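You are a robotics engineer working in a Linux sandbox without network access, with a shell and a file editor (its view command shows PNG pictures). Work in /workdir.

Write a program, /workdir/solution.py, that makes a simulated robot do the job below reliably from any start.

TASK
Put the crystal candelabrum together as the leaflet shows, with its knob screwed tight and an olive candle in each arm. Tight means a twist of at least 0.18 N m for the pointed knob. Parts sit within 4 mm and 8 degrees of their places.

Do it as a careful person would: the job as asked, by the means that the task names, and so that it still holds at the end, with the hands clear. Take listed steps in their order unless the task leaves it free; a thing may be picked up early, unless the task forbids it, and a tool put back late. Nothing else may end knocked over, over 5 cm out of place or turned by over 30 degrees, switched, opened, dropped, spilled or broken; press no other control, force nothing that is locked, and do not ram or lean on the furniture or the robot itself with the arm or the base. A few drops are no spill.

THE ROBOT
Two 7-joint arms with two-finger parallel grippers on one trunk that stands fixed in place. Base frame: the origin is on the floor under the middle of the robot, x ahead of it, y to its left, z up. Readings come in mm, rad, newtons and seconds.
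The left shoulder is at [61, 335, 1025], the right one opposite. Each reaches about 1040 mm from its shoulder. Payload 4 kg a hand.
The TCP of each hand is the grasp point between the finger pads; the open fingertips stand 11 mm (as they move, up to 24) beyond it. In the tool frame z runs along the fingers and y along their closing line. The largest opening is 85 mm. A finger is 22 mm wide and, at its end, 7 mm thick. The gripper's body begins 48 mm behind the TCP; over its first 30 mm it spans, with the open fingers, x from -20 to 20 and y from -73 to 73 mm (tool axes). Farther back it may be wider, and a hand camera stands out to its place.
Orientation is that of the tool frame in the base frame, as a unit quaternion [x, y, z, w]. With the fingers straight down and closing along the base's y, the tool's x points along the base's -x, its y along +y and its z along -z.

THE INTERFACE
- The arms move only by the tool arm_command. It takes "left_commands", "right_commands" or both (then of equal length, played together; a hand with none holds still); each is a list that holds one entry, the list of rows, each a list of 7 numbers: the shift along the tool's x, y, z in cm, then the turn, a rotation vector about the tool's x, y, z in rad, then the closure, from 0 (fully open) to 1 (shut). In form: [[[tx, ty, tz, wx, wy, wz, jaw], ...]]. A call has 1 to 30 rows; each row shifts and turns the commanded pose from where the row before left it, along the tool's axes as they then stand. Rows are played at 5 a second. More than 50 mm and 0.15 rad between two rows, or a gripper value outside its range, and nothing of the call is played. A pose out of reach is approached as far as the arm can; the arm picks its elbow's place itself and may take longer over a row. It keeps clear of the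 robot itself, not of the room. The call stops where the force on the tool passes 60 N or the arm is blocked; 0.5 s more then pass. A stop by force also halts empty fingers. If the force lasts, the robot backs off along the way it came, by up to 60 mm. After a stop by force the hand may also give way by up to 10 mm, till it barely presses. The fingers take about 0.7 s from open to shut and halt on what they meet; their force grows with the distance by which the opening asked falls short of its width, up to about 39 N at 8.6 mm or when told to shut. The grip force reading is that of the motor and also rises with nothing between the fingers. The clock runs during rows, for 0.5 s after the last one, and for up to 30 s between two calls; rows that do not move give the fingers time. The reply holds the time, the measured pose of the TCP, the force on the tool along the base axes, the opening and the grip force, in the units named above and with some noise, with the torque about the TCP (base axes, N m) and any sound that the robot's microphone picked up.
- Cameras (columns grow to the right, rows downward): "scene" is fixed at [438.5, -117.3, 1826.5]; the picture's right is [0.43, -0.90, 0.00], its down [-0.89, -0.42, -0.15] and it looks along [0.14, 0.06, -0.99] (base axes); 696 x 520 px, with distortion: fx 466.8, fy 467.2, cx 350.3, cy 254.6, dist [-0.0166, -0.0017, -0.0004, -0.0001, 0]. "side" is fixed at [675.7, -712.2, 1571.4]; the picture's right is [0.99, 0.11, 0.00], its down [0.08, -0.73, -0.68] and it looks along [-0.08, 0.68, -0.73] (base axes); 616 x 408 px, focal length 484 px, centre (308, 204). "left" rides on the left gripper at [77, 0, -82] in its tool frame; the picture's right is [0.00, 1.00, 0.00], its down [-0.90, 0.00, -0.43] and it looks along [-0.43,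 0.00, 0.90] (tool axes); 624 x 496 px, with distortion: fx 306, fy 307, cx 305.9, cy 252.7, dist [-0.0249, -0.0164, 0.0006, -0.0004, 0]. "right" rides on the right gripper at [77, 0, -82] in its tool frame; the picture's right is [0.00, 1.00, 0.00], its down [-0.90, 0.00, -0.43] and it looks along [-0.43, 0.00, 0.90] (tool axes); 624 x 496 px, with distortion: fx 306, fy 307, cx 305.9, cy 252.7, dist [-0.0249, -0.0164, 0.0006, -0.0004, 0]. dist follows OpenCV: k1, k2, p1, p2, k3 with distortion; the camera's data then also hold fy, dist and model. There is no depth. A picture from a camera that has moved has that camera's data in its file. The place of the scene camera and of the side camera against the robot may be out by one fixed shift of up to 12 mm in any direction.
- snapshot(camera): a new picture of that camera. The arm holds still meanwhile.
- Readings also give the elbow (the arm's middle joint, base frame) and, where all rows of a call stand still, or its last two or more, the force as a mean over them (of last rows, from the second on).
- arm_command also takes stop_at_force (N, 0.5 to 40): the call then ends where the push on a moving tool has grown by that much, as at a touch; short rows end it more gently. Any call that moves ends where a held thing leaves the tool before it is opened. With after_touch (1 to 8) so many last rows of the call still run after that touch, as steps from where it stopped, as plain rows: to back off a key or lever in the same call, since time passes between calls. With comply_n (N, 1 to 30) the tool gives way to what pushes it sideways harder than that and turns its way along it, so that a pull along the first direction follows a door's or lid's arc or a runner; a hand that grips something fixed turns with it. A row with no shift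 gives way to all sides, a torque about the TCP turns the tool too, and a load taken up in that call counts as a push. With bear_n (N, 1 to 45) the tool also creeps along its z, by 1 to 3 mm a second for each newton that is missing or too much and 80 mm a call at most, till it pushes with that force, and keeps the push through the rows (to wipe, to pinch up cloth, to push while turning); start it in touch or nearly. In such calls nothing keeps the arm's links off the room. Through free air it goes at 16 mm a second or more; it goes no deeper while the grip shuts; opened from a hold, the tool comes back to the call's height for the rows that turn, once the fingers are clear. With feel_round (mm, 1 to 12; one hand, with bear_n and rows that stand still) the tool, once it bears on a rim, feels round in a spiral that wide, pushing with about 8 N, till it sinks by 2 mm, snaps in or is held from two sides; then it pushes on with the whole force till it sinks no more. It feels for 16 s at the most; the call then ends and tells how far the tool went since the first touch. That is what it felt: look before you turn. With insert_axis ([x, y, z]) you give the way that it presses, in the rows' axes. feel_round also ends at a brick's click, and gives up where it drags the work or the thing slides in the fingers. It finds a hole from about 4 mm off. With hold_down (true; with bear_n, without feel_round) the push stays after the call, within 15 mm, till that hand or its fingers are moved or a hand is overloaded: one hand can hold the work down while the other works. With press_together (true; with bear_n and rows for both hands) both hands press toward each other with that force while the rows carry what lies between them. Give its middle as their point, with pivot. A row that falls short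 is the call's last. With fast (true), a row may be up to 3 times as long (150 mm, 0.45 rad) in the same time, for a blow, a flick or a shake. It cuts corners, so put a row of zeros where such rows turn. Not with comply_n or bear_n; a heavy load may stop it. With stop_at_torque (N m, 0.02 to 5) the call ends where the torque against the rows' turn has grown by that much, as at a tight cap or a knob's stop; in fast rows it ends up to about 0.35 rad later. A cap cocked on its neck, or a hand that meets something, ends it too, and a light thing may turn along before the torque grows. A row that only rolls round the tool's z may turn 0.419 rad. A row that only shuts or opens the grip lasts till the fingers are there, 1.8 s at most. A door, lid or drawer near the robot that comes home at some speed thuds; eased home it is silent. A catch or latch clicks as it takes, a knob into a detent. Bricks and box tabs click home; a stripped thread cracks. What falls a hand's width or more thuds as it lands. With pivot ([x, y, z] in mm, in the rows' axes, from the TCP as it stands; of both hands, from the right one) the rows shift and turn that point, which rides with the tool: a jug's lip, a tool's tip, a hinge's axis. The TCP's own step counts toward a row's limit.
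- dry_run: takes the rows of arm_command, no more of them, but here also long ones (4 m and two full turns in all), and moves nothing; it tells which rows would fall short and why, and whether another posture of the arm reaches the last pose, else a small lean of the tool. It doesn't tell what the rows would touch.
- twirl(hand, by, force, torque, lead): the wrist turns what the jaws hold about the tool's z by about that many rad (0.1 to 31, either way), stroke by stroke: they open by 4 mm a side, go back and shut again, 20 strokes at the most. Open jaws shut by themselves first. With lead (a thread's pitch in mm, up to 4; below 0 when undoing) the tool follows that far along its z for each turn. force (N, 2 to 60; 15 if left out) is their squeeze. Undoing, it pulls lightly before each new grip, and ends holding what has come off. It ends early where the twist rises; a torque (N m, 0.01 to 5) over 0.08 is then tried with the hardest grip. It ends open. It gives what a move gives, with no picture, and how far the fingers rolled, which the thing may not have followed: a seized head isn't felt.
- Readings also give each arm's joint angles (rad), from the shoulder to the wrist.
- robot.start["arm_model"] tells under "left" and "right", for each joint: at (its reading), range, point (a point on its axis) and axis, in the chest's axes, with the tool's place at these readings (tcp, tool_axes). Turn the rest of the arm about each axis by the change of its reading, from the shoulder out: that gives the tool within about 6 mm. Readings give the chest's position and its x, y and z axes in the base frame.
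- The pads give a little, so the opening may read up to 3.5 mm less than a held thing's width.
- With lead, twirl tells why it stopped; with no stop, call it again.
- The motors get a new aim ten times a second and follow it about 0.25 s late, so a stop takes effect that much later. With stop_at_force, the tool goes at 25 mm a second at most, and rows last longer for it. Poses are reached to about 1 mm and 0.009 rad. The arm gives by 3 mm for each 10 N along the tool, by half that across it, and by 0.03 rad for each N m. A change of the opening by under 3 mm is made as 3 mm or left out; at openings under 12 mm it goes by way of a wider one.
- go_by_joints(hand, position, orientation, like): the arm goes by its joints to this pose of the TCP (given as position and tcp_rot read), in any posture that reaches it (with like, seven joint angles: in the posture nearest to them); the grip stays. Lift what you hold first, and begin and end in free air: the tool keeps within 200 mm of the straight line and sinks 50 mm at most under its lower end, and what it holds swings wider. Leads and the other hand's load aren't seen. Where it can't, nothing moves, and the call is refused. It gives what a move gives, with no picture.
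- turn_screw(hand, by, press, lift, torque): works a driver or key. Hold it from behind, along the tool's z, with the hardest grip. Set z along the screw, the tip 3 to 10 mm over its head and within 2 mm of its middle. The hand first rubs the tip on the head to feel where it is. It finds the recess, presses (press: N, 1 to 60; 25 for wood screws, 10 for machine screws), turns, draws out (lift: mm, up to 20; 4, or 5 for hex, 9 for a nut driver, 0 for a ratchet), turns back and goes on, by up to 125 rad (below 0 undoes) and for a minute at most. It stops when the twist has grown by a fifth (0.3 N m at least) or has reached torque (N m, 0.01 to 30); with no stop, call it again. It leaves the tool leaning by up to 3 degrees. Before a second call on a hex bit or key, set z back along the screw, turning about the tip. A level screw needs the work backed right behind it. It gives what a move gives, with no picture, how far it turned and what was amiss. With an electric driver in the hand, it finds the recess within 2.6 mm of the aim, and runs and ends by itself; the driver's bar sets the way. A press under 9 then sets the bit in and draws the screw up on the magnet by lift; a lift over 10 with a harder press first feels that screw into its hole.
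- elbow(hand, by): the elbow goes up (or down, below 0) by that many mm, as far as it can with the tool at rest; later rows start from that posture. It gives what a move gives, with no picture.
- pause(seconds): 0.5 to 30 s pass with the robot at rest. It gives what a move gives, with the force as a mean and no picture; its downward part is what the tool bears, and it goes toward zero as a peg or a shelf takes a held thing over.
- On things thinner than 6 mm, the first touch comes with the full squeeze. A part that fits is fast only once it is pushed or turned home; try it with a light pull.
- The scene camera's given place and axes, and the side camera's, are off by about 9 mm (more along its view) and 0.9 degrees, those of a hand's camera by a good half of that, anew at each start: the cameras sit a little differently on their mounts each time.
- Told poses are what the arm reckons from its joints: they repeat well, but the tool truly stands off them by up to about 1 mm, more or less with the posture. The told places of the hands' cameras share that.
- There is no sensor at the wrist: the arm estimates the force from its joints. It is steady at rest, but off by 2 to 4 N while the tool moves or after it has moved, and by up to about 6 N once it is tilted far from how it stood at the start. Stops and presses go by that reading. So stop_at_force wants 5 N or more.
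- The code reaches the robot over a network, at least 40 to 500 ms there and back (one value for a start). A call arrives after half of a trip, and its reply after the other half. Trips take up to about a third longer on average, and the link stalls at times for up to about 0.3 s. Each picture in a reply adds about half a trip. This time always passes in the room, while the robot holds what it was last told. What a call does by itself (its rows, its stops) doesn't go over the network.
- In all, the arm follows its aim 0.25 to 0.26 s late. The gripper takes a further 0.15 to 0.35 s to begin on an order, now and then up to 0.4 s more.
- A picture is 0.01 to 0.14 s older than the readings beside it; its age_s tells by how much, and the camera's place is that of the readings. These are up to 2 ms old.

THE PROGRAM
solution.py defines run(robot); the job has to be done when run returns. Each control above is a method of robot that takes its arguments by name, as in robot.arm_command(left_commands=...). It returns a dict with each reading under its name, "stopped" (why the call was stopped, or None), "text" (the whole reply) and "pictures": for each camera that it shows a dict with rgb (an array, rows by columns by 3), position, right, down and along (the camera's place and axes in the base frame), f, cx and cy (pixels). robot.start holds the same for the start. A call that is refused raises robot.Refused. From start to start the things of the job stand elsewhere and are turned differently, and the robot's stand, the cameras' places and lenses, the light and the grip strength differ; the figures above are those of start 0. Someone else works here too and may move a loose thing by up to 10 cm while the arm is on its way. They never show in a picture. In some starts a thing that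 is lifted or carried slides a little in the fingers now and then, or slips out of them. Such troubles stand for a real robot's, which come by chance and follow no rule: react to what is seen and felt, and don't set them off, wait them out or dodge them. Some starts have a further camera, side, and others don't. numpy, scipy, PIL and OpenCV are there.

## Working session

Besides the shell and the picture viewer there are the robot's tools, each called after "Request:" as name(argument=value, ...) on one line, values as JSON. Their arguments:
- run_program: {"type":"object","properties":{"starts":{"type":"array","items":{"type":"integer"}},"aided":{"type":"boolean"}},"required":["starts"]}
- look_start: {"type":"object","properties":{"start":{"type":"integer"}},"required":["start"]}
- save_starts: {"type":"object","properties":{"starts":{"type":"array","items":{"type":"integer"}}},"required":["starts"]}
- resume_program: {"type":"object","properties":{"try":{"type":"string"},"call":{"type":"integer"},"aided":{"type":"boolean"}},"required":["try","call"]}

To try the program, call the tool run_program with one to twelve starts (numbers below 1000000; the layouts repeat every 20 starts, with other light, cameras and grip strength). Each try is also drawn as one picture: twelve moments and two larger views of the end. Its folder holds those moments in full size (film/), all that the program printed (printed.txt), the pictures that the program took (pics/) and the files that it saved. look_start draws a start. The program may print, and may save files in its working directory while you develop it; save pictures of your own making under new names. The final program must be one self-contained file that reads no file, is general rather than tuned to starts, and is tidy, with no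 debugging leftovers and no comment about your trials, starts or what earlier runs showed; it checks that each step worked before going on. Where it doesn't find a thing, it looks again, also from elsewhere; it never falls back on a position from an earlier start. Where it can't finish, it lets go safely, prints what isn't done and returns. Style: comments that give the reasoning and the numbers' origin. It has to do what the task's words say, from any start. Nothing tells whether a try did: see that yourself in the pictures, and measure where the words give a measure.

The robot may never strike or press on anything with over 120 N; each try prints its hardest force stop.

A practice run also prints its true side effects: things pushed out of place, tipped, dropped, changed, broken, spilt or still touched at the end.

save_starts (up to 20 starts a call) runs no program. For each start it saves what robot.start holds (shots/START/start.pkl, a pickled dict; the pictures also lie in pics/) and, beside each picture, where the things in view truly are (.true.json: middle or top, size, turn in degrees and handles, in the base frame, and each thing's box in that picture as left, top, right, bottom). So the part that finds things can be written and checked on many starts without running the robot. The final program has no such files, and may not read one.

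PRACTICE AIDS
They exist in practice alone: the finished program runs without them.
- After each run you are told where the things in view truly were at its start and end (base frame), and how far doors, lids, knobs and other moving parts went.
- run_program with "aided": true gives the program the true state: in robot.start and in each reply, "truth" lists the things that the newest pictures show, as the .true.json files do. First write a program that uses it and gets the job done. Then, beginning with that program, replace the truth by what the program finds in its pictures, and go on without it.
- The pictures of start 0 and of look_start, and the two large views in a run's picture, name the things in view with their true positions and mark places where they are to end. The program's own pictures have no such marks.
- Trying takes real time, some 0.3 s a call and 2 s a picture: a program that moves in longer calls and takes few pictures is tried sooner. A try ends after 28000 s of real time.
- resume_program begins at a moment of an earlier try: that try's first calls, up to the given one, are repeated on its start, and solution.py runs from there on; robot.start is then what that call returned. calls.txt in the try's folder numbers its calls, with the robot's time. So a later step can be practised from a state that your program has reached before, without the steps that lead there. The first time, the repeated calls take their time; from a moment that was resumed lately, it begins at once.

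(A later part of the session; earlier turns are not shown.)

```bash
cd /workdir; cat src/a_core.py src/b_parts.py
```

```text
import heapq
import itertools
from copy import copy
from dataclasses import dataclass, replace
from functools import cache, cached_property

import cv2
import numpy as np
from scipy import ndimage
from scipy.spatial import ConvexHull
from scipy.spatial.transform import Rotation

UP = np.array([0.0, 0.0, 1.0])


# ---------------------------------------------------------------- poses (4 x 4, mm and degrees)

def pose(xyz=(0, 0, 0), yaw=0.0, pitch=0.0, roll=0.0):
    T = np.eye(4)
    T[:3, :3] = Rotation.from_euler("ZYX", [yaw, pitch, roll], degrees=True).as_matrix()
    T[:3, 3] = xyz
    return T


def step(d):
    """The small motion d: a shift d[:3] and a rotation vector d[3:]."""
    T = np.eye(4)
    T[:3, :3] = cv2.Rodrigues(np.radians(np.asarray(d[3:6], float)))[0]
    T[:3, 3] = d[:3]
    return T


def inverse(T):
    out = np.eye(4)
    out[:3, :3] = T[:3, :3].T
    out[:3, 3] = -T[:3, :3].T @ T[:3, 3]
    return out


def apply(T, points):
    return np.asarray(points, float) @ T[:3, :3].T + T[:3, 3]


def shifted(T, by):
    T = T.copy()
    T[:3, 3] += by
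    return T


def about(point, motion):
    """The same motion, but turning about this point."""
    return shifted(motion, point - motion[:3, :3] @ point)


def heading(vector):
    return np.degrees(np.arctan2(vector[1], vector[0]))


def angle_between(a, b):
    return np.degrees(np.arccos(np.clip(np.dot(a, b) / np.linalg.norm(a) / np.linalg.norm(b), -1, 1)))


def wrap(angle, period=360.0):
    return (angle + period / 2) % period - period / 2


def ramp(value, zero, one):
    return np.clip((value - zero) / (one - zero), 0, 1)


def lattice(*axes):
    return np.stack(np.meshgrid(*axes, indexing="ij"), -1)


def disc(radius):
    return cv2.getStructuringElement(cv2.MORPH_ELLIPSE, (2 * round(radius) + 1,) * 2)


# ---------------------------------------------------------------- shapes

def circle(radius, z, sides=24):
    a = np.arange(sides) * 2 * np.pi / sides
    return np.c_[radius * np.cos(a), radius * np.sin(a), np.full(sides, float(z))]


def lathe(*profile, sides=24):
    """Corners of a turned solid with the given (radius, height) outline."""
    return np.vstack([circle(r, z, sides) for r, z in profile])


def box(xs, ys, zs):
    return np.array(list(itertools.product(xs, ys, zs)), float)


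def oblong(x, y, half_x, half_y, z):
    return np.array([[x + a * half_x, y + b * half_y, z] for a, b in ((-1, -1), (1, -1), (1, 1), (-1, 1))])


def tube(path, radius):
    """One solid for each stretch of a bent rod that runs through these (x, z)."""
    ball = lathe(*[(radius * np.cos(a), radius * np.sin(a)) for a in np.radians([-80, -50, -17, 17, 50, 80])], sides=10)
    return [np.vstack([ball + (a[0], 0, a[1]), ball + (b[0], 0, b[1])]) for a, b in zip(path, path[1:])]


class Shape:
    """A union of convex solids, with points along every edge that a picture may show.

    `lines` are closed outlines on upward faces, such as the mouths of holes. With a `colour`, only edges of that
    colour are taken for its own."""

    def __init__(self, solids, lines=(), spacing=2.0, colour=None):
        self.solids, self.colour = [np.asarray(s, float) for s in solids], colour
        self.corners = np.vstack(self.solids)
        hulls = [ConvexHull(s) for s in self.solids]
        self.faces = [np.unique(h.equations.round(4), axis=0) for h in hulls]
        rows = []

        def add(a, b, n1, n2, sharp, own=None):
            count = max(1, round(np.linalg.norm(b - a) / spacing))
            points = a + (b - a) * ((np.arange(count) + 0.5) / count)[:, None]
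            if own is not None:  # an edge that runs into another of the solids is no edge
                sides = [self.depth(points + 0.3 * u - 0.05 * v, skip=own) for u, v in ((n1, n2), (n2, n1))]
                points = points[np.maximum(*sides) < 0]
            rows.extend([*p, *(b - a) / np.linalg.norm(b - a), *n1, *n2, sharp] for p in points)

        for own, hull in enumerate(hulls):
            normals = hull.equations[:, :3]
            for i, (triangle, neighbours) in enumerate(zip(hull.simplices, hull.neighbors)):
                for k, j in enumerate(neighbours):
                    bend = normals[i] @ normals[j]
                    if i < j and bend < 0.9999:
                        add(*hull.points[np.delete(triangle, k)], normals[i], normals[j], bend < 0.6, own)
        for line in lines:
            for a, b in zip(line, np.roll(line, -1, axis=0)):
                add(a, b, UP, UP, True)
        rows = np.array(rows)
        self.points, self.tangents, self.n1, self.n2 = np.split(rows[:, :12], 4, axis=1)
        self.sharp = rows[:, 12] > 0

    @cached_property
    def filling(self):
        """Points that fill the shape evenly."""
        low, high = self.corners.min(axis=0), self.corners.max(axis=0)
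        pitch = np.prod(high - low) ** (1 / 3) / 9
        points = lattice(*[np.arange(a + pitch / 2, b, pitch) for a, b in zip(low, high)]).reshape(-1, 3)
        return points[self.depth(points) > 0]

    @cached_property
    def middle(self):
        return self.filling.mean(axis=0)

    def depth(self, points, skip=None):
        """How deep the points lie in the shape; outside, roughly minus their distance."""
        depth = np.full(len(points), -np.inf)
        for i, faces in enumerate(self.faces):
            if i != skip:
                depth = np.maximum(depth, -(points @ faces[:, :3].T + faces[:, 3]).max(axis=1))
        return depth

    def hides(self, eye, points):
        """Which lines of sight from the eye to the points pass through the shape."""
        hidden = np.zeros(len(points), bool)
        for faces in self.faces:
            height = faces[:, :3] @ eye + faces[:, 3] + 0.05
            rate = (points - eye) @ faces[:, :3].T
            with np.errstate(divide="ignore", invalid="ignore"):
                crossing = -height / rate
            enter = np.where(rate < 0, crossing, 0).max(axis=1)
            leave = np.where(rate > 0, crossing, 1).min(axis=1)
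            hidden |= enter < np.minimum(leave, 0.999)
        return hidden

    def edges(self, eye):
        """Points and tangents of the outline and of the sharp edges that face the eye."""
        sight = eye - self.points
        a, b = (np.einsum("ij,ij->i", n, sight) > 0 for n in (self.n1, self.n2))
        shown = np.flatnonzero((a != b) | (a & self.sharp))
        if len(self.solids) > 1:
            shown = shown[~self.hides(eye, self.points[shown])]
        return self.points[shown], self.tangents[shown]


# ---------------------------------------------------------------- the gripper

FULL_GAP = 85.3


def fingertip(gap):
    """How far the fingertips stand beyond the TCP: they swing on links, from 11 mm to 24.4 mm."""
    return np.interp(gap, [0, 21, 31, 42, 53, 64, 75, FULL_GAP], [24.4, 24.3, 23.6, 22.4, 20.7, 18.3, 15.1, 11.0])


def finger_solids(gap):
    tip, inner = fingertip(gap), gap / 2
    solids = [box((-21, 21), (-45, 45), (-95, -47))]
    for s in (-1, 1):
        solids.append(box((-11, 11), (s * inner, s * (inner + 7.5)), (tip - 38, tip)))
        solids.append(np.vstack([box((-14, 14), (s * (inner + 0.5), s * (inner + 21)), (tip - 62, tip - 40)),
                                 box((-14, 14), (s * (inner + 7), s * (inner + 14)), (tip - 34,))]))
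        solids.append(np.vstack([box((-20, 20), (s * (inner + 12), s * (inner + 26)), (tip - 44,)),
                                 box((-20, 20), (s * 10, s * max(64, inner + 33)), (-80,))]))
    return solids


@cache
def gripper_points(gap):
    """Points all over the hand, 7 mm apart at most."""
    shape = Shape(finger_solids(gap) + [
        lathe((38, -230), (38, -100), sides=12),  # body
        box((-58, -35), (-18, 18), (-123, -85)),  # plug
        box((66, 98), (-16, 16), (-116, -84)),  # camera
        box((30, 82), (-16, 16), (-130, -100)),  # its bracket
        box((0, 80), (-50, 50), (-175, -140))], spacing=4)  # the white housing above it
    points = lattice(*[np.arange(a, b, 7.0) for a, b in zip(shape.corners.min(0), shape.corners.max(0))]).reshape(-1, 3)
    return np.vstack([shape.corners, shape.points, points[abs(shape.depth(points) - 3.5) <= 3.5]])


class PadSides:
    """The outlines of the pads' light sides, which face the camera: a ruler right where things are held."""

    colour = None

    def __init__(self, gap):
        near, far, ys = fingertip(gap) - 38.5, fingertip(gap) - 3.9, gap / 2 + np.array([1.65, 6.85])
        rows = [(11, y, z, 0, 0, 1) for y in ys for z in np.arange(near + 1, far, 1.5)]
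        rows += [(11, y, z, 0, 1, 0) for y in ys.mean() + np.array([-1.7, 0, 1.7]) for z in (near, far)]
        self.rows = np.vstack([rows, np.array(rows) * (1, -1, 1, 1, 1, 1)])

    def edges(self, eye):
        return self.rows[:, :3], self.rows[:, 3:]


# ---------------------------------------------------------------- pictures

FAINT = 4.0  # levels per pixel: a gentler slope is mostly grain or the mat's pattern
MAT_COLOUR = np.array([52, 56, 71])  # as an average camera shows it; each camera is balanced to match
COLOURS = BRASS, OLIVE, GLASS, PALE, BLUE = range(5)  # wood counts as brass


def camera_pose(picture):
    T = np.eye(4)
    u, _, vt = np.linalg.svd(np.array([picture["right"], picture["down"], picture["along"]], float).T)
    T[:3, :3], T[:3, 3] = u @ vt, picture["position"]
    return T


def sample(image, uv):
    """Values of the image at the points uv (... x 2), interpolated."""
    flat = np.clip(uv, -9, 9999).reshape(-1, 2).astype(np.float32)
    grid = np.resize(flat, (len(flat) // 512 + 1, 512, 2))  # remap takes no long rows
    values = cv2.remap(image, grid, None, cv2.INTER_LINEAR, borderMode=cv2.BORDER_CONSTANT)
    return values.reshape(-1, *image.shape[2:])[:len(flat)].reshape(uv.shape[:-1] + image.shape[2:])


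class View:
    """One picture of a hand's camera, with the pose of the tool that took it."""

    def __init__(self, hand, picture):
        self.hand, self.gap = hand, hand.gap
        self.tool = camera_pose(picture) @ inverse(hand.told_mount)
        self.tool[:3, 3] = hand.at[:3, 3]
        self.focal = np.array([picture["f"], picture.get("fy", picture["f"])], float)
        self.centre = np.array([picture["cx"], picture["cy"]], float)
        self.distortion = np.array(picture.get("dist", [0] * 5), float)
        self.raw = np.asarray(picture["rgb"])

    def forget(self):
        """Drops what was worked out with an older estimate of the camera's mount and colour balance."""
        for name in ("rgb", "free", "tensor", "colours"):
            vars(self).pop(name, None)

    @cached_property
    def rgb(self):
        return cv2.GaussianBlur((self.raw * self.hand.balance).astype(np.float32), (0, 0), 0.7)

    @property
    def camera(self):
        return self.tool @ self.hand.mount

    def pixels(self, q):
        """Picture positions of points in the camera's axes."""
        depth = np.maximum(q[..., 2], 1.0)
        x, y = q[..., 0] / depth, q[..., 1] / depth
        k1, k2, p1, p2, k3 = self.distortion
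        r = np.minimum(x * x + y * y, 2.2)  # beyond the picture's corners the polynomial folds back
        g = 1 + r * (k1 + r * (k2 + r * k3))
        u = x * g + 2 * p1 * x * y + p2 * (r + 2 * x * x)
        v = y * g + 2 * p2 * x * y + p1 * (r + 2 * y * y)
        return np.stack([u, v], -1) * self.focal + self.centre

    def project(self, points):
        return self.pixels(apply(inverse(self.camera), points))

    @cached_property
    def free(self):
        """1 where the picture is not filled by the hand's own fingers."""
        fingers = np.zeros(self.rgb.shape[:2], np.uint8)
        for solid in finger_solids(self.gap):
            outline = np.clip(self.pixels(apply(inverse(self.hand.mount), solid)), -3000, 3000)
            cv2.fillConvexPoly(fingers, cv2.convexHull(outline.round().astype(np.int32)), 1)
        fingers = cv2.dilate(fingers, disc(2 if self.hand.calibrated else 12))
        return np.pad(1 - fingers[4:-4, 4:-4], 4)

    @cached_property
    def tensor(self):
        """The products xx, xy and yy of the colour gradient."""
        gx, gy = (cv2.Sobel(self.rgb, cv2.CV_32F, *d, scale=1 / 8) for d in ((1, 0), (0, 1)))
        return np.stack([(gx * gx).sum(2), (gx * gy).sum(2), (gy * gy).sum(2)], -1)

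    @cached_property
    def colours(self):
        """How much each pixel looks like each of COLOURS, from 0 to 255.

        Logarithms of colour ratios hardly change with the light. Red to blue is -0.3 for the mat, 0.1 to 0.3 for
        plinth and table, and over 0.5 for wood, brass and wax; green to red is 0 for wax, -0.2 or less for the others.
        Glass has no colour: it shows as fine edges on the mat that belong to nothing else."""
        r, g, b = np.log(self.rgb + 4).transpose(2, 0, 1)
        brightness = self.rgb.mean(axis=2)
        yellow = ramp(r - b, 0.3, 0.5)
        olive = yellow * ramp(g - r, -0.13, -0.06) * ramp(brightness, 190, 150)
        pale = ramp(brightness, 90, 125) * (1 - yellow)
        opaque = cv2.dilate(np.maximum(cv2.erode(pale, disc(3)), cv2.erode(ramp(r - b, 0.4, 0.6), disc(2))), disc(6))
        glitter = ramp(np.sqrt(self.tensor[..., 0] + self.tensor[..., 2]) / (brightness + 20), 0.015, 0.06)
        maps = [yellow - olive, olive, glitter * (1 - opaque), pale, ramp(r - b, -0.03, -0.18)]
        return [(255 * m * self.free).round().astype(np.uint8) for m in maps]

    def tint(self, colour, uv):
        return sample(self.colours[colour], uv) / np.float32(255)

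    def edges(self, shape, T, behind=(), masked=True):
        """Visible edge points of a shape at T in the camera's axes, with their pixels, normals and weights.

        `behind` lists what may stand in front of it, as (shape, pose in the base frame)."""
        points, tangents = shape.edges(inverse(T)[:3, 3])
        uv = self.pixels(apply(T, points))
        along = self.pixels(apply(T, points + tangents)) - uv
        length = np.linalg.norm(along, axis=1)
        depth = apply(T, points)[:, 2]
        weight = ramp(length * depth / self.focal[0], 0.1, 0.6)  # points crowd on an edge that is seen end-on
        shown = (weight > 0) & (depth > 20)
        if masked:
            shown &= sample(self.free, uv) > 0
        for other, at in behind:
            to_other = inverse(at) @ self.camera
            shown[shown] = ~other.hides(to_other[:3, 3], apply(to_other @ T, points[shown]))
        return points[shown], uv[shown], along[shown, ::-1] * (1, -1) / length[shown, None], weight[shown]

    def bounds(self, colour, uv, normals):
        """1 where this colour ends across the edges, down to 0.1 where it doesn't. No colour ends anywhere."""
        if colour is None:
            return 1.0
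        change = self.tint(colour, uv + 2.5 * normals) - self.tint(colour, uv - 2.5 * normals)
        return 0.1 + 0.9 * ramp(abs(change), 0, 0.3)

    def nearest_edges(self, uv, normals, reach, colour):
        """Offsets along the normals to the best colour edge within reach (px), and its slope."""
        t = np.arange(-reach - 1, reach + 1.01, 0.5)
        across = uv[:, None] + normals[:, None] * t[:, None]
        profile = sample(self.rgb, across)
        slope = np.linalg.norm(profile[:, 2:] - profile[:, :-2], axis=2)
        left, mid, right = slope[:, :-2], slope[:, 1:-1], slope[:, 2:]
        strength = mid * ((mid >= left) & (mid > right)) * self.bounds(colour, across[:, 2:-2], normals[:, None])
        best = np.arange(len(uv)), (np.sqrt(strength) * np.exp(-0.5 * (t[2:-2] / reach) ** 2)).argmax(axis=1)
        left, mid, right = left[best], mid[best], right[best]
        offset = t[2:-2][best[1]] + 0.25 * (left - right) / np.minimum(left - 2 * mid + right, -1e-6)
        return np.clip(offset, -reach - 1, reach + 1), strength[best]

    def edge_match(self, uv, normals, colour):
        """From -1 to 1: how much more the picture changes across the edges than along them."""
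        J = sample(self.tensor, uv)
        nx, ny = normals[..., 0], normals[..., 1]
        across = J[..., 0] * nx * nx + 2 * J[..., 1] * nx * ny + J[..., 2] * ny * ny
        total = J[..., 0] + J[..., 2]
        return (2 * across - total) / (total + FAINT ** 2) * self.bounds(colour, uv, normals)


def fit_edges(items, spread, reaches):
    """Parameters x, each near 0 within its `spread`, that lay the shapes' edges on the pictures' edges.

    An item is (view, shape, x -> pose in the camera's axes, what hides it, whether the fingers do)."""
    spread = np.asarray(spread, float)
    x, free = np.zeros(len(spread)), np.flatnonzero(spread)
    for reach in reaches:
        errors, slopes, weights = [], [], []
        for view, shape, place, behind, masked in items:
            points, uv, normals, weight = view.edges(shape, place(x), behind, masked)
            if len(points):
                offset, strength = view.nearest_edges(uv, normals, reach, shape.colour)
                moved = [view.pixels(apply(place(x + 0.01 * e), points)) - uv for e in np.eye(len(x))[free]]
                errors.append(offset)
                slopes.append(np.einsum("kij,ij->ik", np.array(moved), normals) / 0.01)
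                weights.append(weight * strength ** 2 / (strength ** 2 + FAINT ** 2))
        if not errors:
            break
        error, J, weight = np.concatenate(errors), np.vstack(slopes), np.concatenate(weights)
        # Neighbouring points err together, so each counts as a measurement of 1 px only.
        prior, dx = spread[free] ** -2.0, np.zeros(len(free))
        for _ in range(5):
            w = weight / (1 + ((error - J @ dx) / max(0.5, reach / 3)) ** 2)
            dx = np.linalg.solve(J.T @ (J * w[:, None]) + np.diag(prior), J.T @ (w * error) - prior * x[free])
        x[free] += dx
    return x


# ---------------------------------------------------------------- the kit
# All sizes were measured in close pictures. Each part has its origin in the middle of its underside and z along
# its axis; the base's origin lies on the mat.

def lying(height, roll=0.0, pitch=90.0):
    """The pose of a part on its side, rolled so that one pair of its flats stands upright."""
    return pose((0, 0, height), pitch=pitch) @ pose(yaw=roll)


def every(period, first=0.0):
    return tuple(np.arange(first, 360, period))


@dataclass(eq=False)
class Grip:
    """A way to hold a part between the pads. They go on flats: squeezed across its corners, a part turns by itself."""
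    point: tuple  # what goes between the pads
    width: float  # finger gap with the part held
    opening: float  # finger gap for getting round it
    flats: tuple = (0, 180)  # directions of the closing line about the part's axis
    floor: float = -np.inf  # the fingertips stay above this level of the part
    endwise: bool = False  # the closing line runs along the axis instead
    aside: float = 0.0  # how far the point lies off the middle of the pads


@dataclass(eq=False)
class Kind:
    name: str
    count: int
    shape: Shape
    colour: int
    sharpness: float  # its usual edge score in pictures; glass has the faintest edges
    period: float  # it looks the same when turned by this much about its axis
    tilt: float  # the tool's tilt at which the camera sees best where the part goes
    travel: float  # how far it slides from first touch to its seat
    room: float  # by how much it may be off to the side and still go in
    grip: Grip  # for putting it in
    laid: np.ndarray  # its pose over the mat as it is laid out
    fallen: tuple = ()  # its other poses of rest
    other_grips: tuple = ()
    stand: Shape = None  # what holds it as it is laid out

    @cached_property
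    def spare_grips(self):
        """For getting it out of a tight spot: with the fingers barely open, and also near the edge of the pads."""
        return [replace(grip, opening=grip.width + 9, aside=aside)
                for grip in (self.grip, *self.other_grips) for aside in (0, -7, 7)]

    def rest(self, index):
        """One of its poses of rest, with its middle over the origin."""
        T = (self.laid, *self.fallen)[index]
        return shifted(T, -apply(T, self.shape.middle) * (1, 1, 0))


BASE = Shape([box((-55, 55), (-55, 55), (0, 18)), lathe((45, 18), (45, 19), (16, 36), sides=48),
              box((-4, 4), (-4, 4), (36, 145)), lathe((2.5, 145), (2.5, 158.5))], spacing=3)
BLOCK = Shape([box((-13, 13), (-13, 13), (0, 22))])  # the wooden stands on the mat
PIN, PEG = Shape([lathe((5, 0), (5, 12))]), Shape([lathe((9, 0), (9, 4))])
SLOT_RADIUS, CUP_RADIUS = 21.5, 65.6  # stem to slot, and tenon to cup
FLANGE, CUP_FLOOR, CUP_RIM = 46.0, 49.0, 71.0  # levels of an arm
CUP_SOLIDS = [lathe((10.4, FLANGE), (9.5, CUP_RIM)), lathe((15, FLANGE - 2.5), (15, FLANGE - 0.5))]
CUP = Shape(CUP_SOLIDS, [circle(6.8, CUP_RIM)], spacing=1.2)

LARGE_BEAD = Kind(
    "large bead", 1, Shape([lathe((15, 0), (24, 15), (24, 37), (15, 52), sides=8)]), GLASS, sharpness=0.4,
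    period=45, tilt=30, travel=122.5, room=2, grip=Grip((0, 0, 27), 44.3, 66, every(45, 22.5), floor=2), laid=pose(),
    fallen=(lying(22.2, 22.5),), other_grips=(Grip((0, 0, 26), 52, 64, endwise=True),), stand=PIN)
SMALL_BEAD = Kind(
    "small bead", 1, Shape([lathe((10.4, 0), (16.5, 10.5), (16.5, 25.5), (10.4, 36), sides=8)]), GLASS, sharpness=0.4,
    period=45, tilt=20, travel=48.5, room=2, grip=Grip((0, 0, 18), 30.3, 52, every(45, 22.5), floor=2), laid=pose(),
    fallen=(lying(15.2, 22.5),), other_grips=(Grip((0, 0, 18), 36, 48, endwise=True),), stand=PIN)
HUB = Kind(
    "hub", 1, Shape([box((-29, 29), (-11, 11), (0, 22)), box((-11, 11), (-29, 29), (0, 22))],
                    [oblong(0, 0, 4.45, 4.45, 22)] + [oblong(s * SLOT_RADIUS, 0, 4.8, 2.7, 22) for s in (-1, 1)]
                    + [oblong(0, s * SLOT_RADIUS, 2.7, 4.8, 22) for s in (-1, 1)], spacing=1.5), BRASS, sharpness=0.7,
    period=90, tilt=25, travel=70.5, room=1.5, grip=Grip((0, 0, 12), 58, 76, every(90), floor=2), laid=pose(),
    fallen=(lying(29),),
    other_grips=tuple(Grip(apply(pose(yaw=a), (23, 0, 12)), 22, 40, (a + 90, a + 270)) for a in every(90)))
KNOB = Kind(
    "knob", 1, Shape([lathe((13.5, 0), (13.5, 16), (0.4, 36), sides=12)]), BRASS, sharpness=0.55,
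    period=30, tilt=0, travel=6.5, room=1, grip=Grip((0, 0, 12), 26.2, 46, every(30, 15), floor=2.5), laid=pose(),
    fallen=(lying(13.0, 15), lying(19.8, 15, 123)), other_grips=(Grip((0, 0, 8), 26.2, 35, every(30, 15)),))
# The cup looks round, but between the pads it has eight flats. Those nearest to the arm's plane bear a push best.
ARM = Kind(
    "arm", 4, Shape([solid + (CUP_RADIUS, 0, 0) for solid in CUP_SOLIDS]
                    + [box((-4.3, 4.3), (-2.3, 2.3), (0, 19.3)), box((-4.4, 5.1), (-4.1, 4.1), (19.3, 25.8))]
                    + tube([(0.8, 24.2), (14.5, 29.5), (22.2, 25.6), (40, 11.5), (54.8, 11.4), (65.2, 21.8),
                            (CUP_RADIUS, 41)], 3.4), [circle(6.8, CUP_RIM) + (CUP_RADIUS, 0, 0)]), BRASS, sharpness=0.7,
    period=360, tilt=10, travel=19.3, room=1.2,
    grip=Grip((CUP_RADIUS, 0, 58), 19.2, 42, every(180, 22.5) + every(180, 157.5), floor=FLANGE + 2),
    laid=pose((0, 0, 3.2), pitch=2.7),  # it sags by the play of its tenon
    fallen=tuple(pose((0, 0, 3), pitch=5.5, roll=s * 67) for s in (-1, 1)),
    other_grips=(Grip((CUP_RADIUS, 0, 58), 19.2, 42, every(180, 67.5) + every(180, 112.5)), Grip((0, 0, 10), 8.6, 24),
                 Grip((47.4, 0, 11.4), 6.8, 20, endwise=True)),
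    stand=BLOCK)
RING = Kind(
    "ring", 4, Shape([lathe((16.6, 0), (24.3, 7.5), (24.3, 10), sides=12)], [circle(11.9, 10, 12)]), GLASS,
    sharpness=0.33, period=30, tilt=10, travel=CUP_RIM - FLANGE, room=1.5,
    grip=Grip((0, 0, 5), 47.2, 66, every(30, 15), floor=1.5), laid=pose(), stand=PEG)
CANDLE = Kind(
    "candle", 4, Shape([lathe((6.5, 0), (6.5, 108), (1.8, 125), sides=48), lathe((0.7, 125), (0.7, 131), sides=8)],
                       colour=OLIVE), OLIVE, sharpness=0.4,
    period=15, tilt=12, travel=CUP_RIM - CUP_FLOOR, room=1, grip=Grip((0, 0, 85), 12.9, 36, every(30), floor=30),
    laid=pose(), fallen=(lying(6.5),), other_grips=tuple(Grip((0, 0, z), 12.9, 26, every(30)) for z in (20, 55)),
    stand=BLOCK)
KINDS = (LARGE_BEAD, HUB, SMALL_BEAD, KNOB, ARM, RING, CANDLE)  # in the leaflet's order
```

```bash
cd /workdir; cat src/c_hand.py src/e_plan.py
```

```text
# ---------------------------------------------------------------- moving a hand

DOWN = np.diag([-1.0, 1.0, -1.0, 1.0])
WRIST = 309.5  # from the TCP back to the middle of the wrist, in the arm's model
REACH = 722.0  # from the shoulder to the middle of the wrist: 735 mm with the elbow straight


class Mishap(Exception):
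    """A step went wrong in a way that a new look and another attempt may mend."""


def tool_pose(xyz, yaw, tilt=0.0, lean=0.0):
    """Fingers down. At yaw 0 the camera is on the robot's side; a positive tilt raises it."""
    return pose(xyz, yaw, tilt, lean) @ DOWN


def tool_angles(T):
    """Yaw, tilt and lean of a pose of the tool."""
    return np.degrees([np.arctan2(-T[1, 0], -T[0, 0]), np.arcsin(np.clip(T[2, 0], -1, 1)),
                       np.arctan2(T[2, 1], -T[2, 2])])


class Hand:
    def __init__(self, robot, side):
        self.robot, self.side, self.sign = robot, side, 1 if side == "left" else -1
        self.shoulder = np.add(robot.start["chest position"], (61, 335 * self.sign, 0))
        self.offset = np.zeros(3)  # makes both arms' readings agree at the base; they differ by a millimetre or two
        self.read(robot.start)
        self.asked_gap = FULL_GAP
        self.mount = self.told_mount = inverse(self.at) @ camera_pose(robot.start["pictures"][side])
        self.balance, self.calibrated = np.ones(3), False

    def read(self, reply):
        def own(name):
            return reply[f"{self.side}_{name}"]

        self.at = pose(own("position") + self.offset)
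        self.at[:3, :3] = Rotation.from_quat(own("tcp_rot")).as_matrix()
        self.gap, self.bend = own("finger_gap"), own("joint angles")[5]  # the wrist is normally bent the positive way
        # The last joint turns by less than a full circle, so its reading tells which way round the hand is wound.
        forearm = heading(self.at[:3, 3] - WRIST * self.at[:3, 2] - own("elbow"))
        self.winding = forearm + self.sign * (180 - np.degrees(own("joint angles")[6]))
        return reply["stopped"]

    def look(self):
        view = View(self, self.robot.snapshot(camera=self.side)["pictures"][self.side])
        self.at = view.tool.copy()  # the camera's axes are told more finely than the tool's
        return view

    def extension(self, T):
        return np.linalg.norm(T[:3, 3] - WRIST * T[:3, 2] - self.shoulder)

    def mid_yaw(self, T):
        """The yaw at which the last joint is in the middle of its range, near this pose."""
        return heading(T[:3, 3] - WRIST * T[:3, 2] - self.shoulder) + self.sign * 175

    def angles(self, T):
        """Yaw, tilt and lean, with the yaw counted the way that the last joint can get there."""
        yaw, tilt, lean = tool_angles(T)
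        middle = self.winding if T is self.at else self.mid_yaw(T)
        return np.array([middle + wrap(yaw - middle), tilt, lean])

    def strain(self, T):
        """0 for a pose that is easy to take, more near the arm's limits, and infinite beyond them."""
        reach, twist = self.extension(T), abs(self.angles(T)[0] - self.mid_yaw(T))
        if reach > REACH or twist > 155:
            return np.inf
        across = -self.sign * T[1, 3]  # far over on the other side it comes near the parked hand
        return 3 * (ramp(reach, REACH - 35, REACH) + ramp(twist, 125, 155) + ramp(across, 100, 220))

    def eased(self, T):
        """The pose, leaning toward the shoulder as far as it takes to keep the wrist within reach."""
        axis = np.cross(UP, self.shoulder - T[:3, 3])
        nudge = about(T[:3, 3], step([0, 0, 0, *0.5 * axis / np.linalg.norm(axis)]))
        for _ in range(30):
            if self.extension(T) < REACH + 4:
                break
            T = nudge @ T
        return T

    def between(self, start, end, stride, turn=8.0):
        """Poses that lead from start to end in steps of about so many mm and degrees."""
        a, b = (np.r_[T[:3, 3], self.angles(T)] for T in (start, end))
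        if abs(wrap(b[3] - a[3])) < 10:  # a small correction never goes the long way round
            b[3] = a[3] + wrap(b[3] - a[3])
        count = int(np.ceil(max(np.linalg.norm(b[:3] - a[:3]) / stride, np.linalg.norm(b[3:] - a[3:]) / turn, 1)))
        return [self.eased(tool_pose(q[:3], *q[3:])) for q in np.linspace(a, b, count + 1)[1:]]

    def rows(self, poses, longest=1.0):
        """Rows from the first of these poses through the others. A row may be 50 mm and 0.15 rad long."""
        rows, closure = [], float(np.clip(1 - self.asked_gap / FULL_GAP, 0, 1))
        for change in (inverse(a) @ b for a, b in zip(poses, poses[1:])):
            shift, turn = change[:3, 3], Rotation.from_matrix(change[:3, :3]).as_rotvec()
            count = 1 + int(max(np.linalg.norm(shift) / 49, np.linalg.norm(turn) / 0.148) / longest)
            for k in range(count):
                turned_shift = Rotation.from_rotvec(-turn * k / count).apply(shift)
                rows.append([*(np.r_[turned_shift / 10, turn] / count).tolist(), closure])
        return rows

    def play(self, poses, start=None, **options):
        """Goes through the poses; returns why the robot stopped on the way, if it did.

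        Rows count from the robot's last aim. Reckoning them from the pose as read makes up for any lag; but while the
        hand presses on something, that would double the force, and the last aim has to be given as `start`."""
        rows = self.rows([self.at if start is None else start] + poses)
        for i in range(0, len(rows), 30):
            stopped = self.read(self.robot.arm_command(**{f"{self.side}_commands": [rows[i:i + 30]]}, **options))
            if stopped:
                return stopped
        return None

    def move(self, *corners, stride=45.0):
        """Goes through free air by way of these poses. A row of rest at each keeps the arm from cutting the corner."""
        for _ in range(2):
            poses = []
            for start, end in zip((self.at, *corners), corners):
                poses += self.between(start, end, stride)
                poses.append(poses[-1])
            stopped = self.play(poses + poses[-1:])
            error = inverse(poses[-1]) @ self.at
            distance = np.linalg.norm(error[:3, 3])
            if not stopped and distance < 5 and np.trace(error[:3, :3]) > 2.995:  # 4 degrees
                return
            if stopped or distance > 30:
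                break
            corners = corners[-1:]
        raise Mishap(stopped or f"the {self.side} hand fell short of its aim by {distance:.0f} mm")

    def straighten_out(self, T):
        """Goes to the pose by the joints, and into the usual posture: elbow up, wrist bent down."""
        self.read(self.robot.go_by_joints(
            hand=self.side, position=(T[:3, 3] - self.offset).tolist(), like=[0, 0.3, 0, 1.5, 0, 1.35, 0],
            orientation=Rotation.from_matrix(T[:3, :3]).as_quat().tolist()))

    def can_pass(self, corners):
        poses = [T for a, b in zip((self.at, *corners), corners) for T in self.between(a, b, 200, 50)]
        rows = self.rows([self.at] + poses, longest=np.inf)[:30]
        return "short" not in self.robot.dry_run(**{f"{self.side}_commands": [rows]})["text"]

    def push(self, poses, force, start=None):
        """Goes through the poses; tells whether a touch with this force ended the way."""
        stopped = self.play(poses, start, stop_at_force=force)
        if stopped and "left the tool" in stopped:
            raise Mishap(stopped)
        return bool(stopped)

    def feel(self, axis):
        """Presses along the axis and feels round for the way in."""
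        self.play([self.at] * 2, bear_n=8, feel_round=3, insert_axis=(axis @ self.at[:3, :3]).tolist())

    def set_gap(self, gap):
        self.asked_gap = gap
        self.play([self.at])
        self.play([self.at])

    def holds(self, grip):
        return self.asked_gap == 0 and abs(self.gap - grip.width) < 3.5


# ---------------------------------------------------------------- planning

HOVER = 25.0  # mm between a carried part and what it goes onto, till a picture has shown whether it has slid


class Relief:
    """A map of how high things stand on the table. The hand comes and goes from straight above, so this is all that
    it needs to keep clear of them."""

    CORNER, PITCH, SIZE = np.array([200.0, -700.0]), 2.0, (500, 700)

    def __init__(self, solids, level, mat):
        self.level, heights = level, np.zeros(self.SIZE, np.float32)
        pieces = [apply(at, solid) for shape, at in solids for solid in shape.solids]
        for piece in sorted(pieces, key=lambda p: p[:, 2].max()):
            cv2.fillConvexPoly(heights, cv2.convexHull(self.cells(piece)[:, ::-1].copy()), piece[:, 2].max() - level)
        # The leaflet leans back from just behind the mat.
        behind = self.CORNER[0] + self.PITCH * np.arange(self.SIZE[0]) - mat[:, 0].max() - 15
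        heights = np.maximum(heights, np.clip(2.5 * behind, 0, 350)[:, None].astype(np.float32))
        self.widened = {margin: cv2.dilate(heights + (heights > 0) * np.float32(min(margin / 2, 5)),
                                           disc(margin / self.PITCH)) for margin in (2, 8, 14, 22)}

    def cells(self, points):
        cells = ((points[:, :2] - self.CORNER) / self.PITCH).round().astype(np.int32)
        return np.clip(cells, 0, np.array(self.SIZE, np.int32) - 1)

    def lift(self, points, margin):
        """How far the points would have to rise to be clear of everything, with this margin to the sides."""
        return self.level + (self.widened[margin][tuple(self.cells(points).T)] - points[:, 2]).max()

    def is_open(self, points):
        """Whether the mat is bare under these points and round them."""
        return self.lift(points * (1, 1, 0) + (self.level + 1) * UP, 22) < 0

    def crowding(self, T, grip):
        """0 where the hand has room to open and shut for the grip, more where it is tight, infinite where it hits."""
        points = apply(T, np.vstack([gripper_points(grip.opening), gripper_points(grip.width)]))
        return next((cost for margin, cost in ((14, 0), (8, 1.5), (2, 6)) if self.lift(points, margin) < -0.5), np.inf)

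    def route(self, hand, start, end, load=None):
        """The corners of a way up, across and down. The load is given as points in the tool's axes."""
        points = np.vstack([gripper_points(FULL_GAP)[::2], gripper_points(CANDLE.grip.width)[::2]]
                           + ([] if load is None else [load]))
        height = max(T[2, 3] + self.lift(apply(T, points), 22) for T in [start] + hand.between(start, end, 20, 12))
        height += 10 if load is None else 22  # a load may slide down in the fingers
        return [shifted(T, (height - T[2, 3]) * UP) for T in (start, end) if T[2, 3] < height - 3] + [end]


def closing(grip, yaw, tilt):
    """The tool's pose in the part's axes, with the TCP on the grip's point."""
    return pose(grip.point, 90, roll=90 * grip.endwise) @ tool_pose((0, 0, 0), yaw, tilt)


def grasp_of(at, grip, yaw, tilt, ground):
    """The tool's pose in the axes of a part at `at`: the part 12 mm beyond the TCP, near the end of the pads, but with
    the fingertips no lower than the grip allows and 1.5 mm over the ground at least."""
    tips = np.vstack([box((-11, 11), (-g / 2 - 7.5, g / 2 + 7.5), [fingertip(g)]) for g in (grip.width, grip.opening)])
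    grasp = closing(grip, yaw, tilt) @ pose((grip.aside, 0, -12))
    grasp = shifted(grasp, UP * max(0, grip.floor - apply(grasp, tips)[:, 2].min()))
    return shifted(grasp, at[2, :3] * max(0, ground + 1.5 - apply(at @ grasp, tips)[:, 2].min()))


def is_upright(T):
    """Whether the fingers point downward, within 52 degrees, and stand side by side, within 25."""
    return T[2, 2] < -0.61 and abs(T[2, 1]) < 0.42


@dataclass(eq=False)
class Plan:
    hand: Hand
    thing: Thing
    grip: Grip
    grasp: np.ndarray  # the tool's pose in the part's axes
    turn: np.ndarray  # which of its like-looking turns the part gets at its place

    @property
    def pick(self):
        return self.thing.at @ self.grasp


def plans(bench, things, seat, fitting=True):
    """Ways to bring one of the things to the seat, the easiest first. If it is not for fitting, the seat is on the mat.

    Each is a hand, a pair of the part's faces, a tilt about the closing line, and a turn by some periods."""
    kind = things[0].kind
    grips = [kind.grip] + ([] if fitting else kind.spare_grips)
    rise, turns = (kind.travel + HOVER, every(kind.period)) if fitting else (HOVER, [0])
    queue, order = [], itertools.count()
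    relief = bench.relief(things[0] if len(things) == 1 else None)

    @cache
    def cost_at_seat(hand, grip, yaw, tilt):
        T = seat @ grasp_of(seat, grip, yaw, tilt, bench.level)
        cost = hand.strain(T) + hand.strain(shifted(T, rise * UP)) if is_upright(T) else np.inf
        if cost == np.inf:
            return cost
        lean = tool_angles(T)[1]
        if fitting and kind is CANDLE and lean > 22:  # the camera would see the candle end-on
            cost += 30
        if fitting and kind is KNOB and abs(lean) > 1:  # it would have to be taken anew for screwing
            cost += 6
        return cost + ((lean - kind.tilt) / 10) ** 2 + relief.crowding(T, grip)

    for thing, grip in itertools.product(things, grips):
        for yaw, tilt in itertools.product(grip.flats, np.arange(-180, 180, 5)):
            if not is_upright(thing.at @ closing(grip, yaw, tilt)):
                continue
            grasp = grasp_of(thing.at, grip, yaw, tilt, bench.level)
            pick = thing.at @ grasp
            bite = fingertip(grip.width) - apply(inverse(grasp), grip.point)[2]  # how far the pads reach past the point
            makeshift = 0 if grip is kind.grip else 3 + abs(grip.aside) / 2 + 2 * max(0, 3 - bite)
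            for hand in bench.hands:
                cost = (hand.strain(pick) + hand.strain(shifted(pick, 100 * UP)) + 2 * (hand is not bench.busy)
                        + 10 * abs(pick[2, 1]) + makeshift)
                for turn in turns if cost < np.inf else ():
                    total = cost + cost_at_seat(hand, grip, (yaw + turn) % 360, tilt)
                    if total < np.inf:
                        plan = Plan(hand, thing, grip, grasp, pose(yaw=turn))
                        yaws = [hand.angles(T)[0] for T in (hand.at, pick, seat @ plan.turn @ grasp)]
                        heapq.heappush(queue, (total + np.abs(np.diff(yaws)).sum() / 150, next(order), False, plan))
    crowding = {}
    while queue:
        cost, _, complete, plan = heapq.heappop(queue)
        if complete:
            yield plan
            continue
        if id(plan.grasp) not in crowding:
            fouls = kind.shape.depth(apply(plan.grasp, gripper_points(plan.grip.opening))).max() > 0
            crowding[id(plan.grasp)] = np.inf if fouls else bench.relief(plan.thing).crowding(plan.pick, plan.grip)
        if crowding[id(plan.grasp)] < np.inf:
            heapq.heappush(queue, (cost + crowding[id(plan.grasp)], next(order), True, plan))
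```

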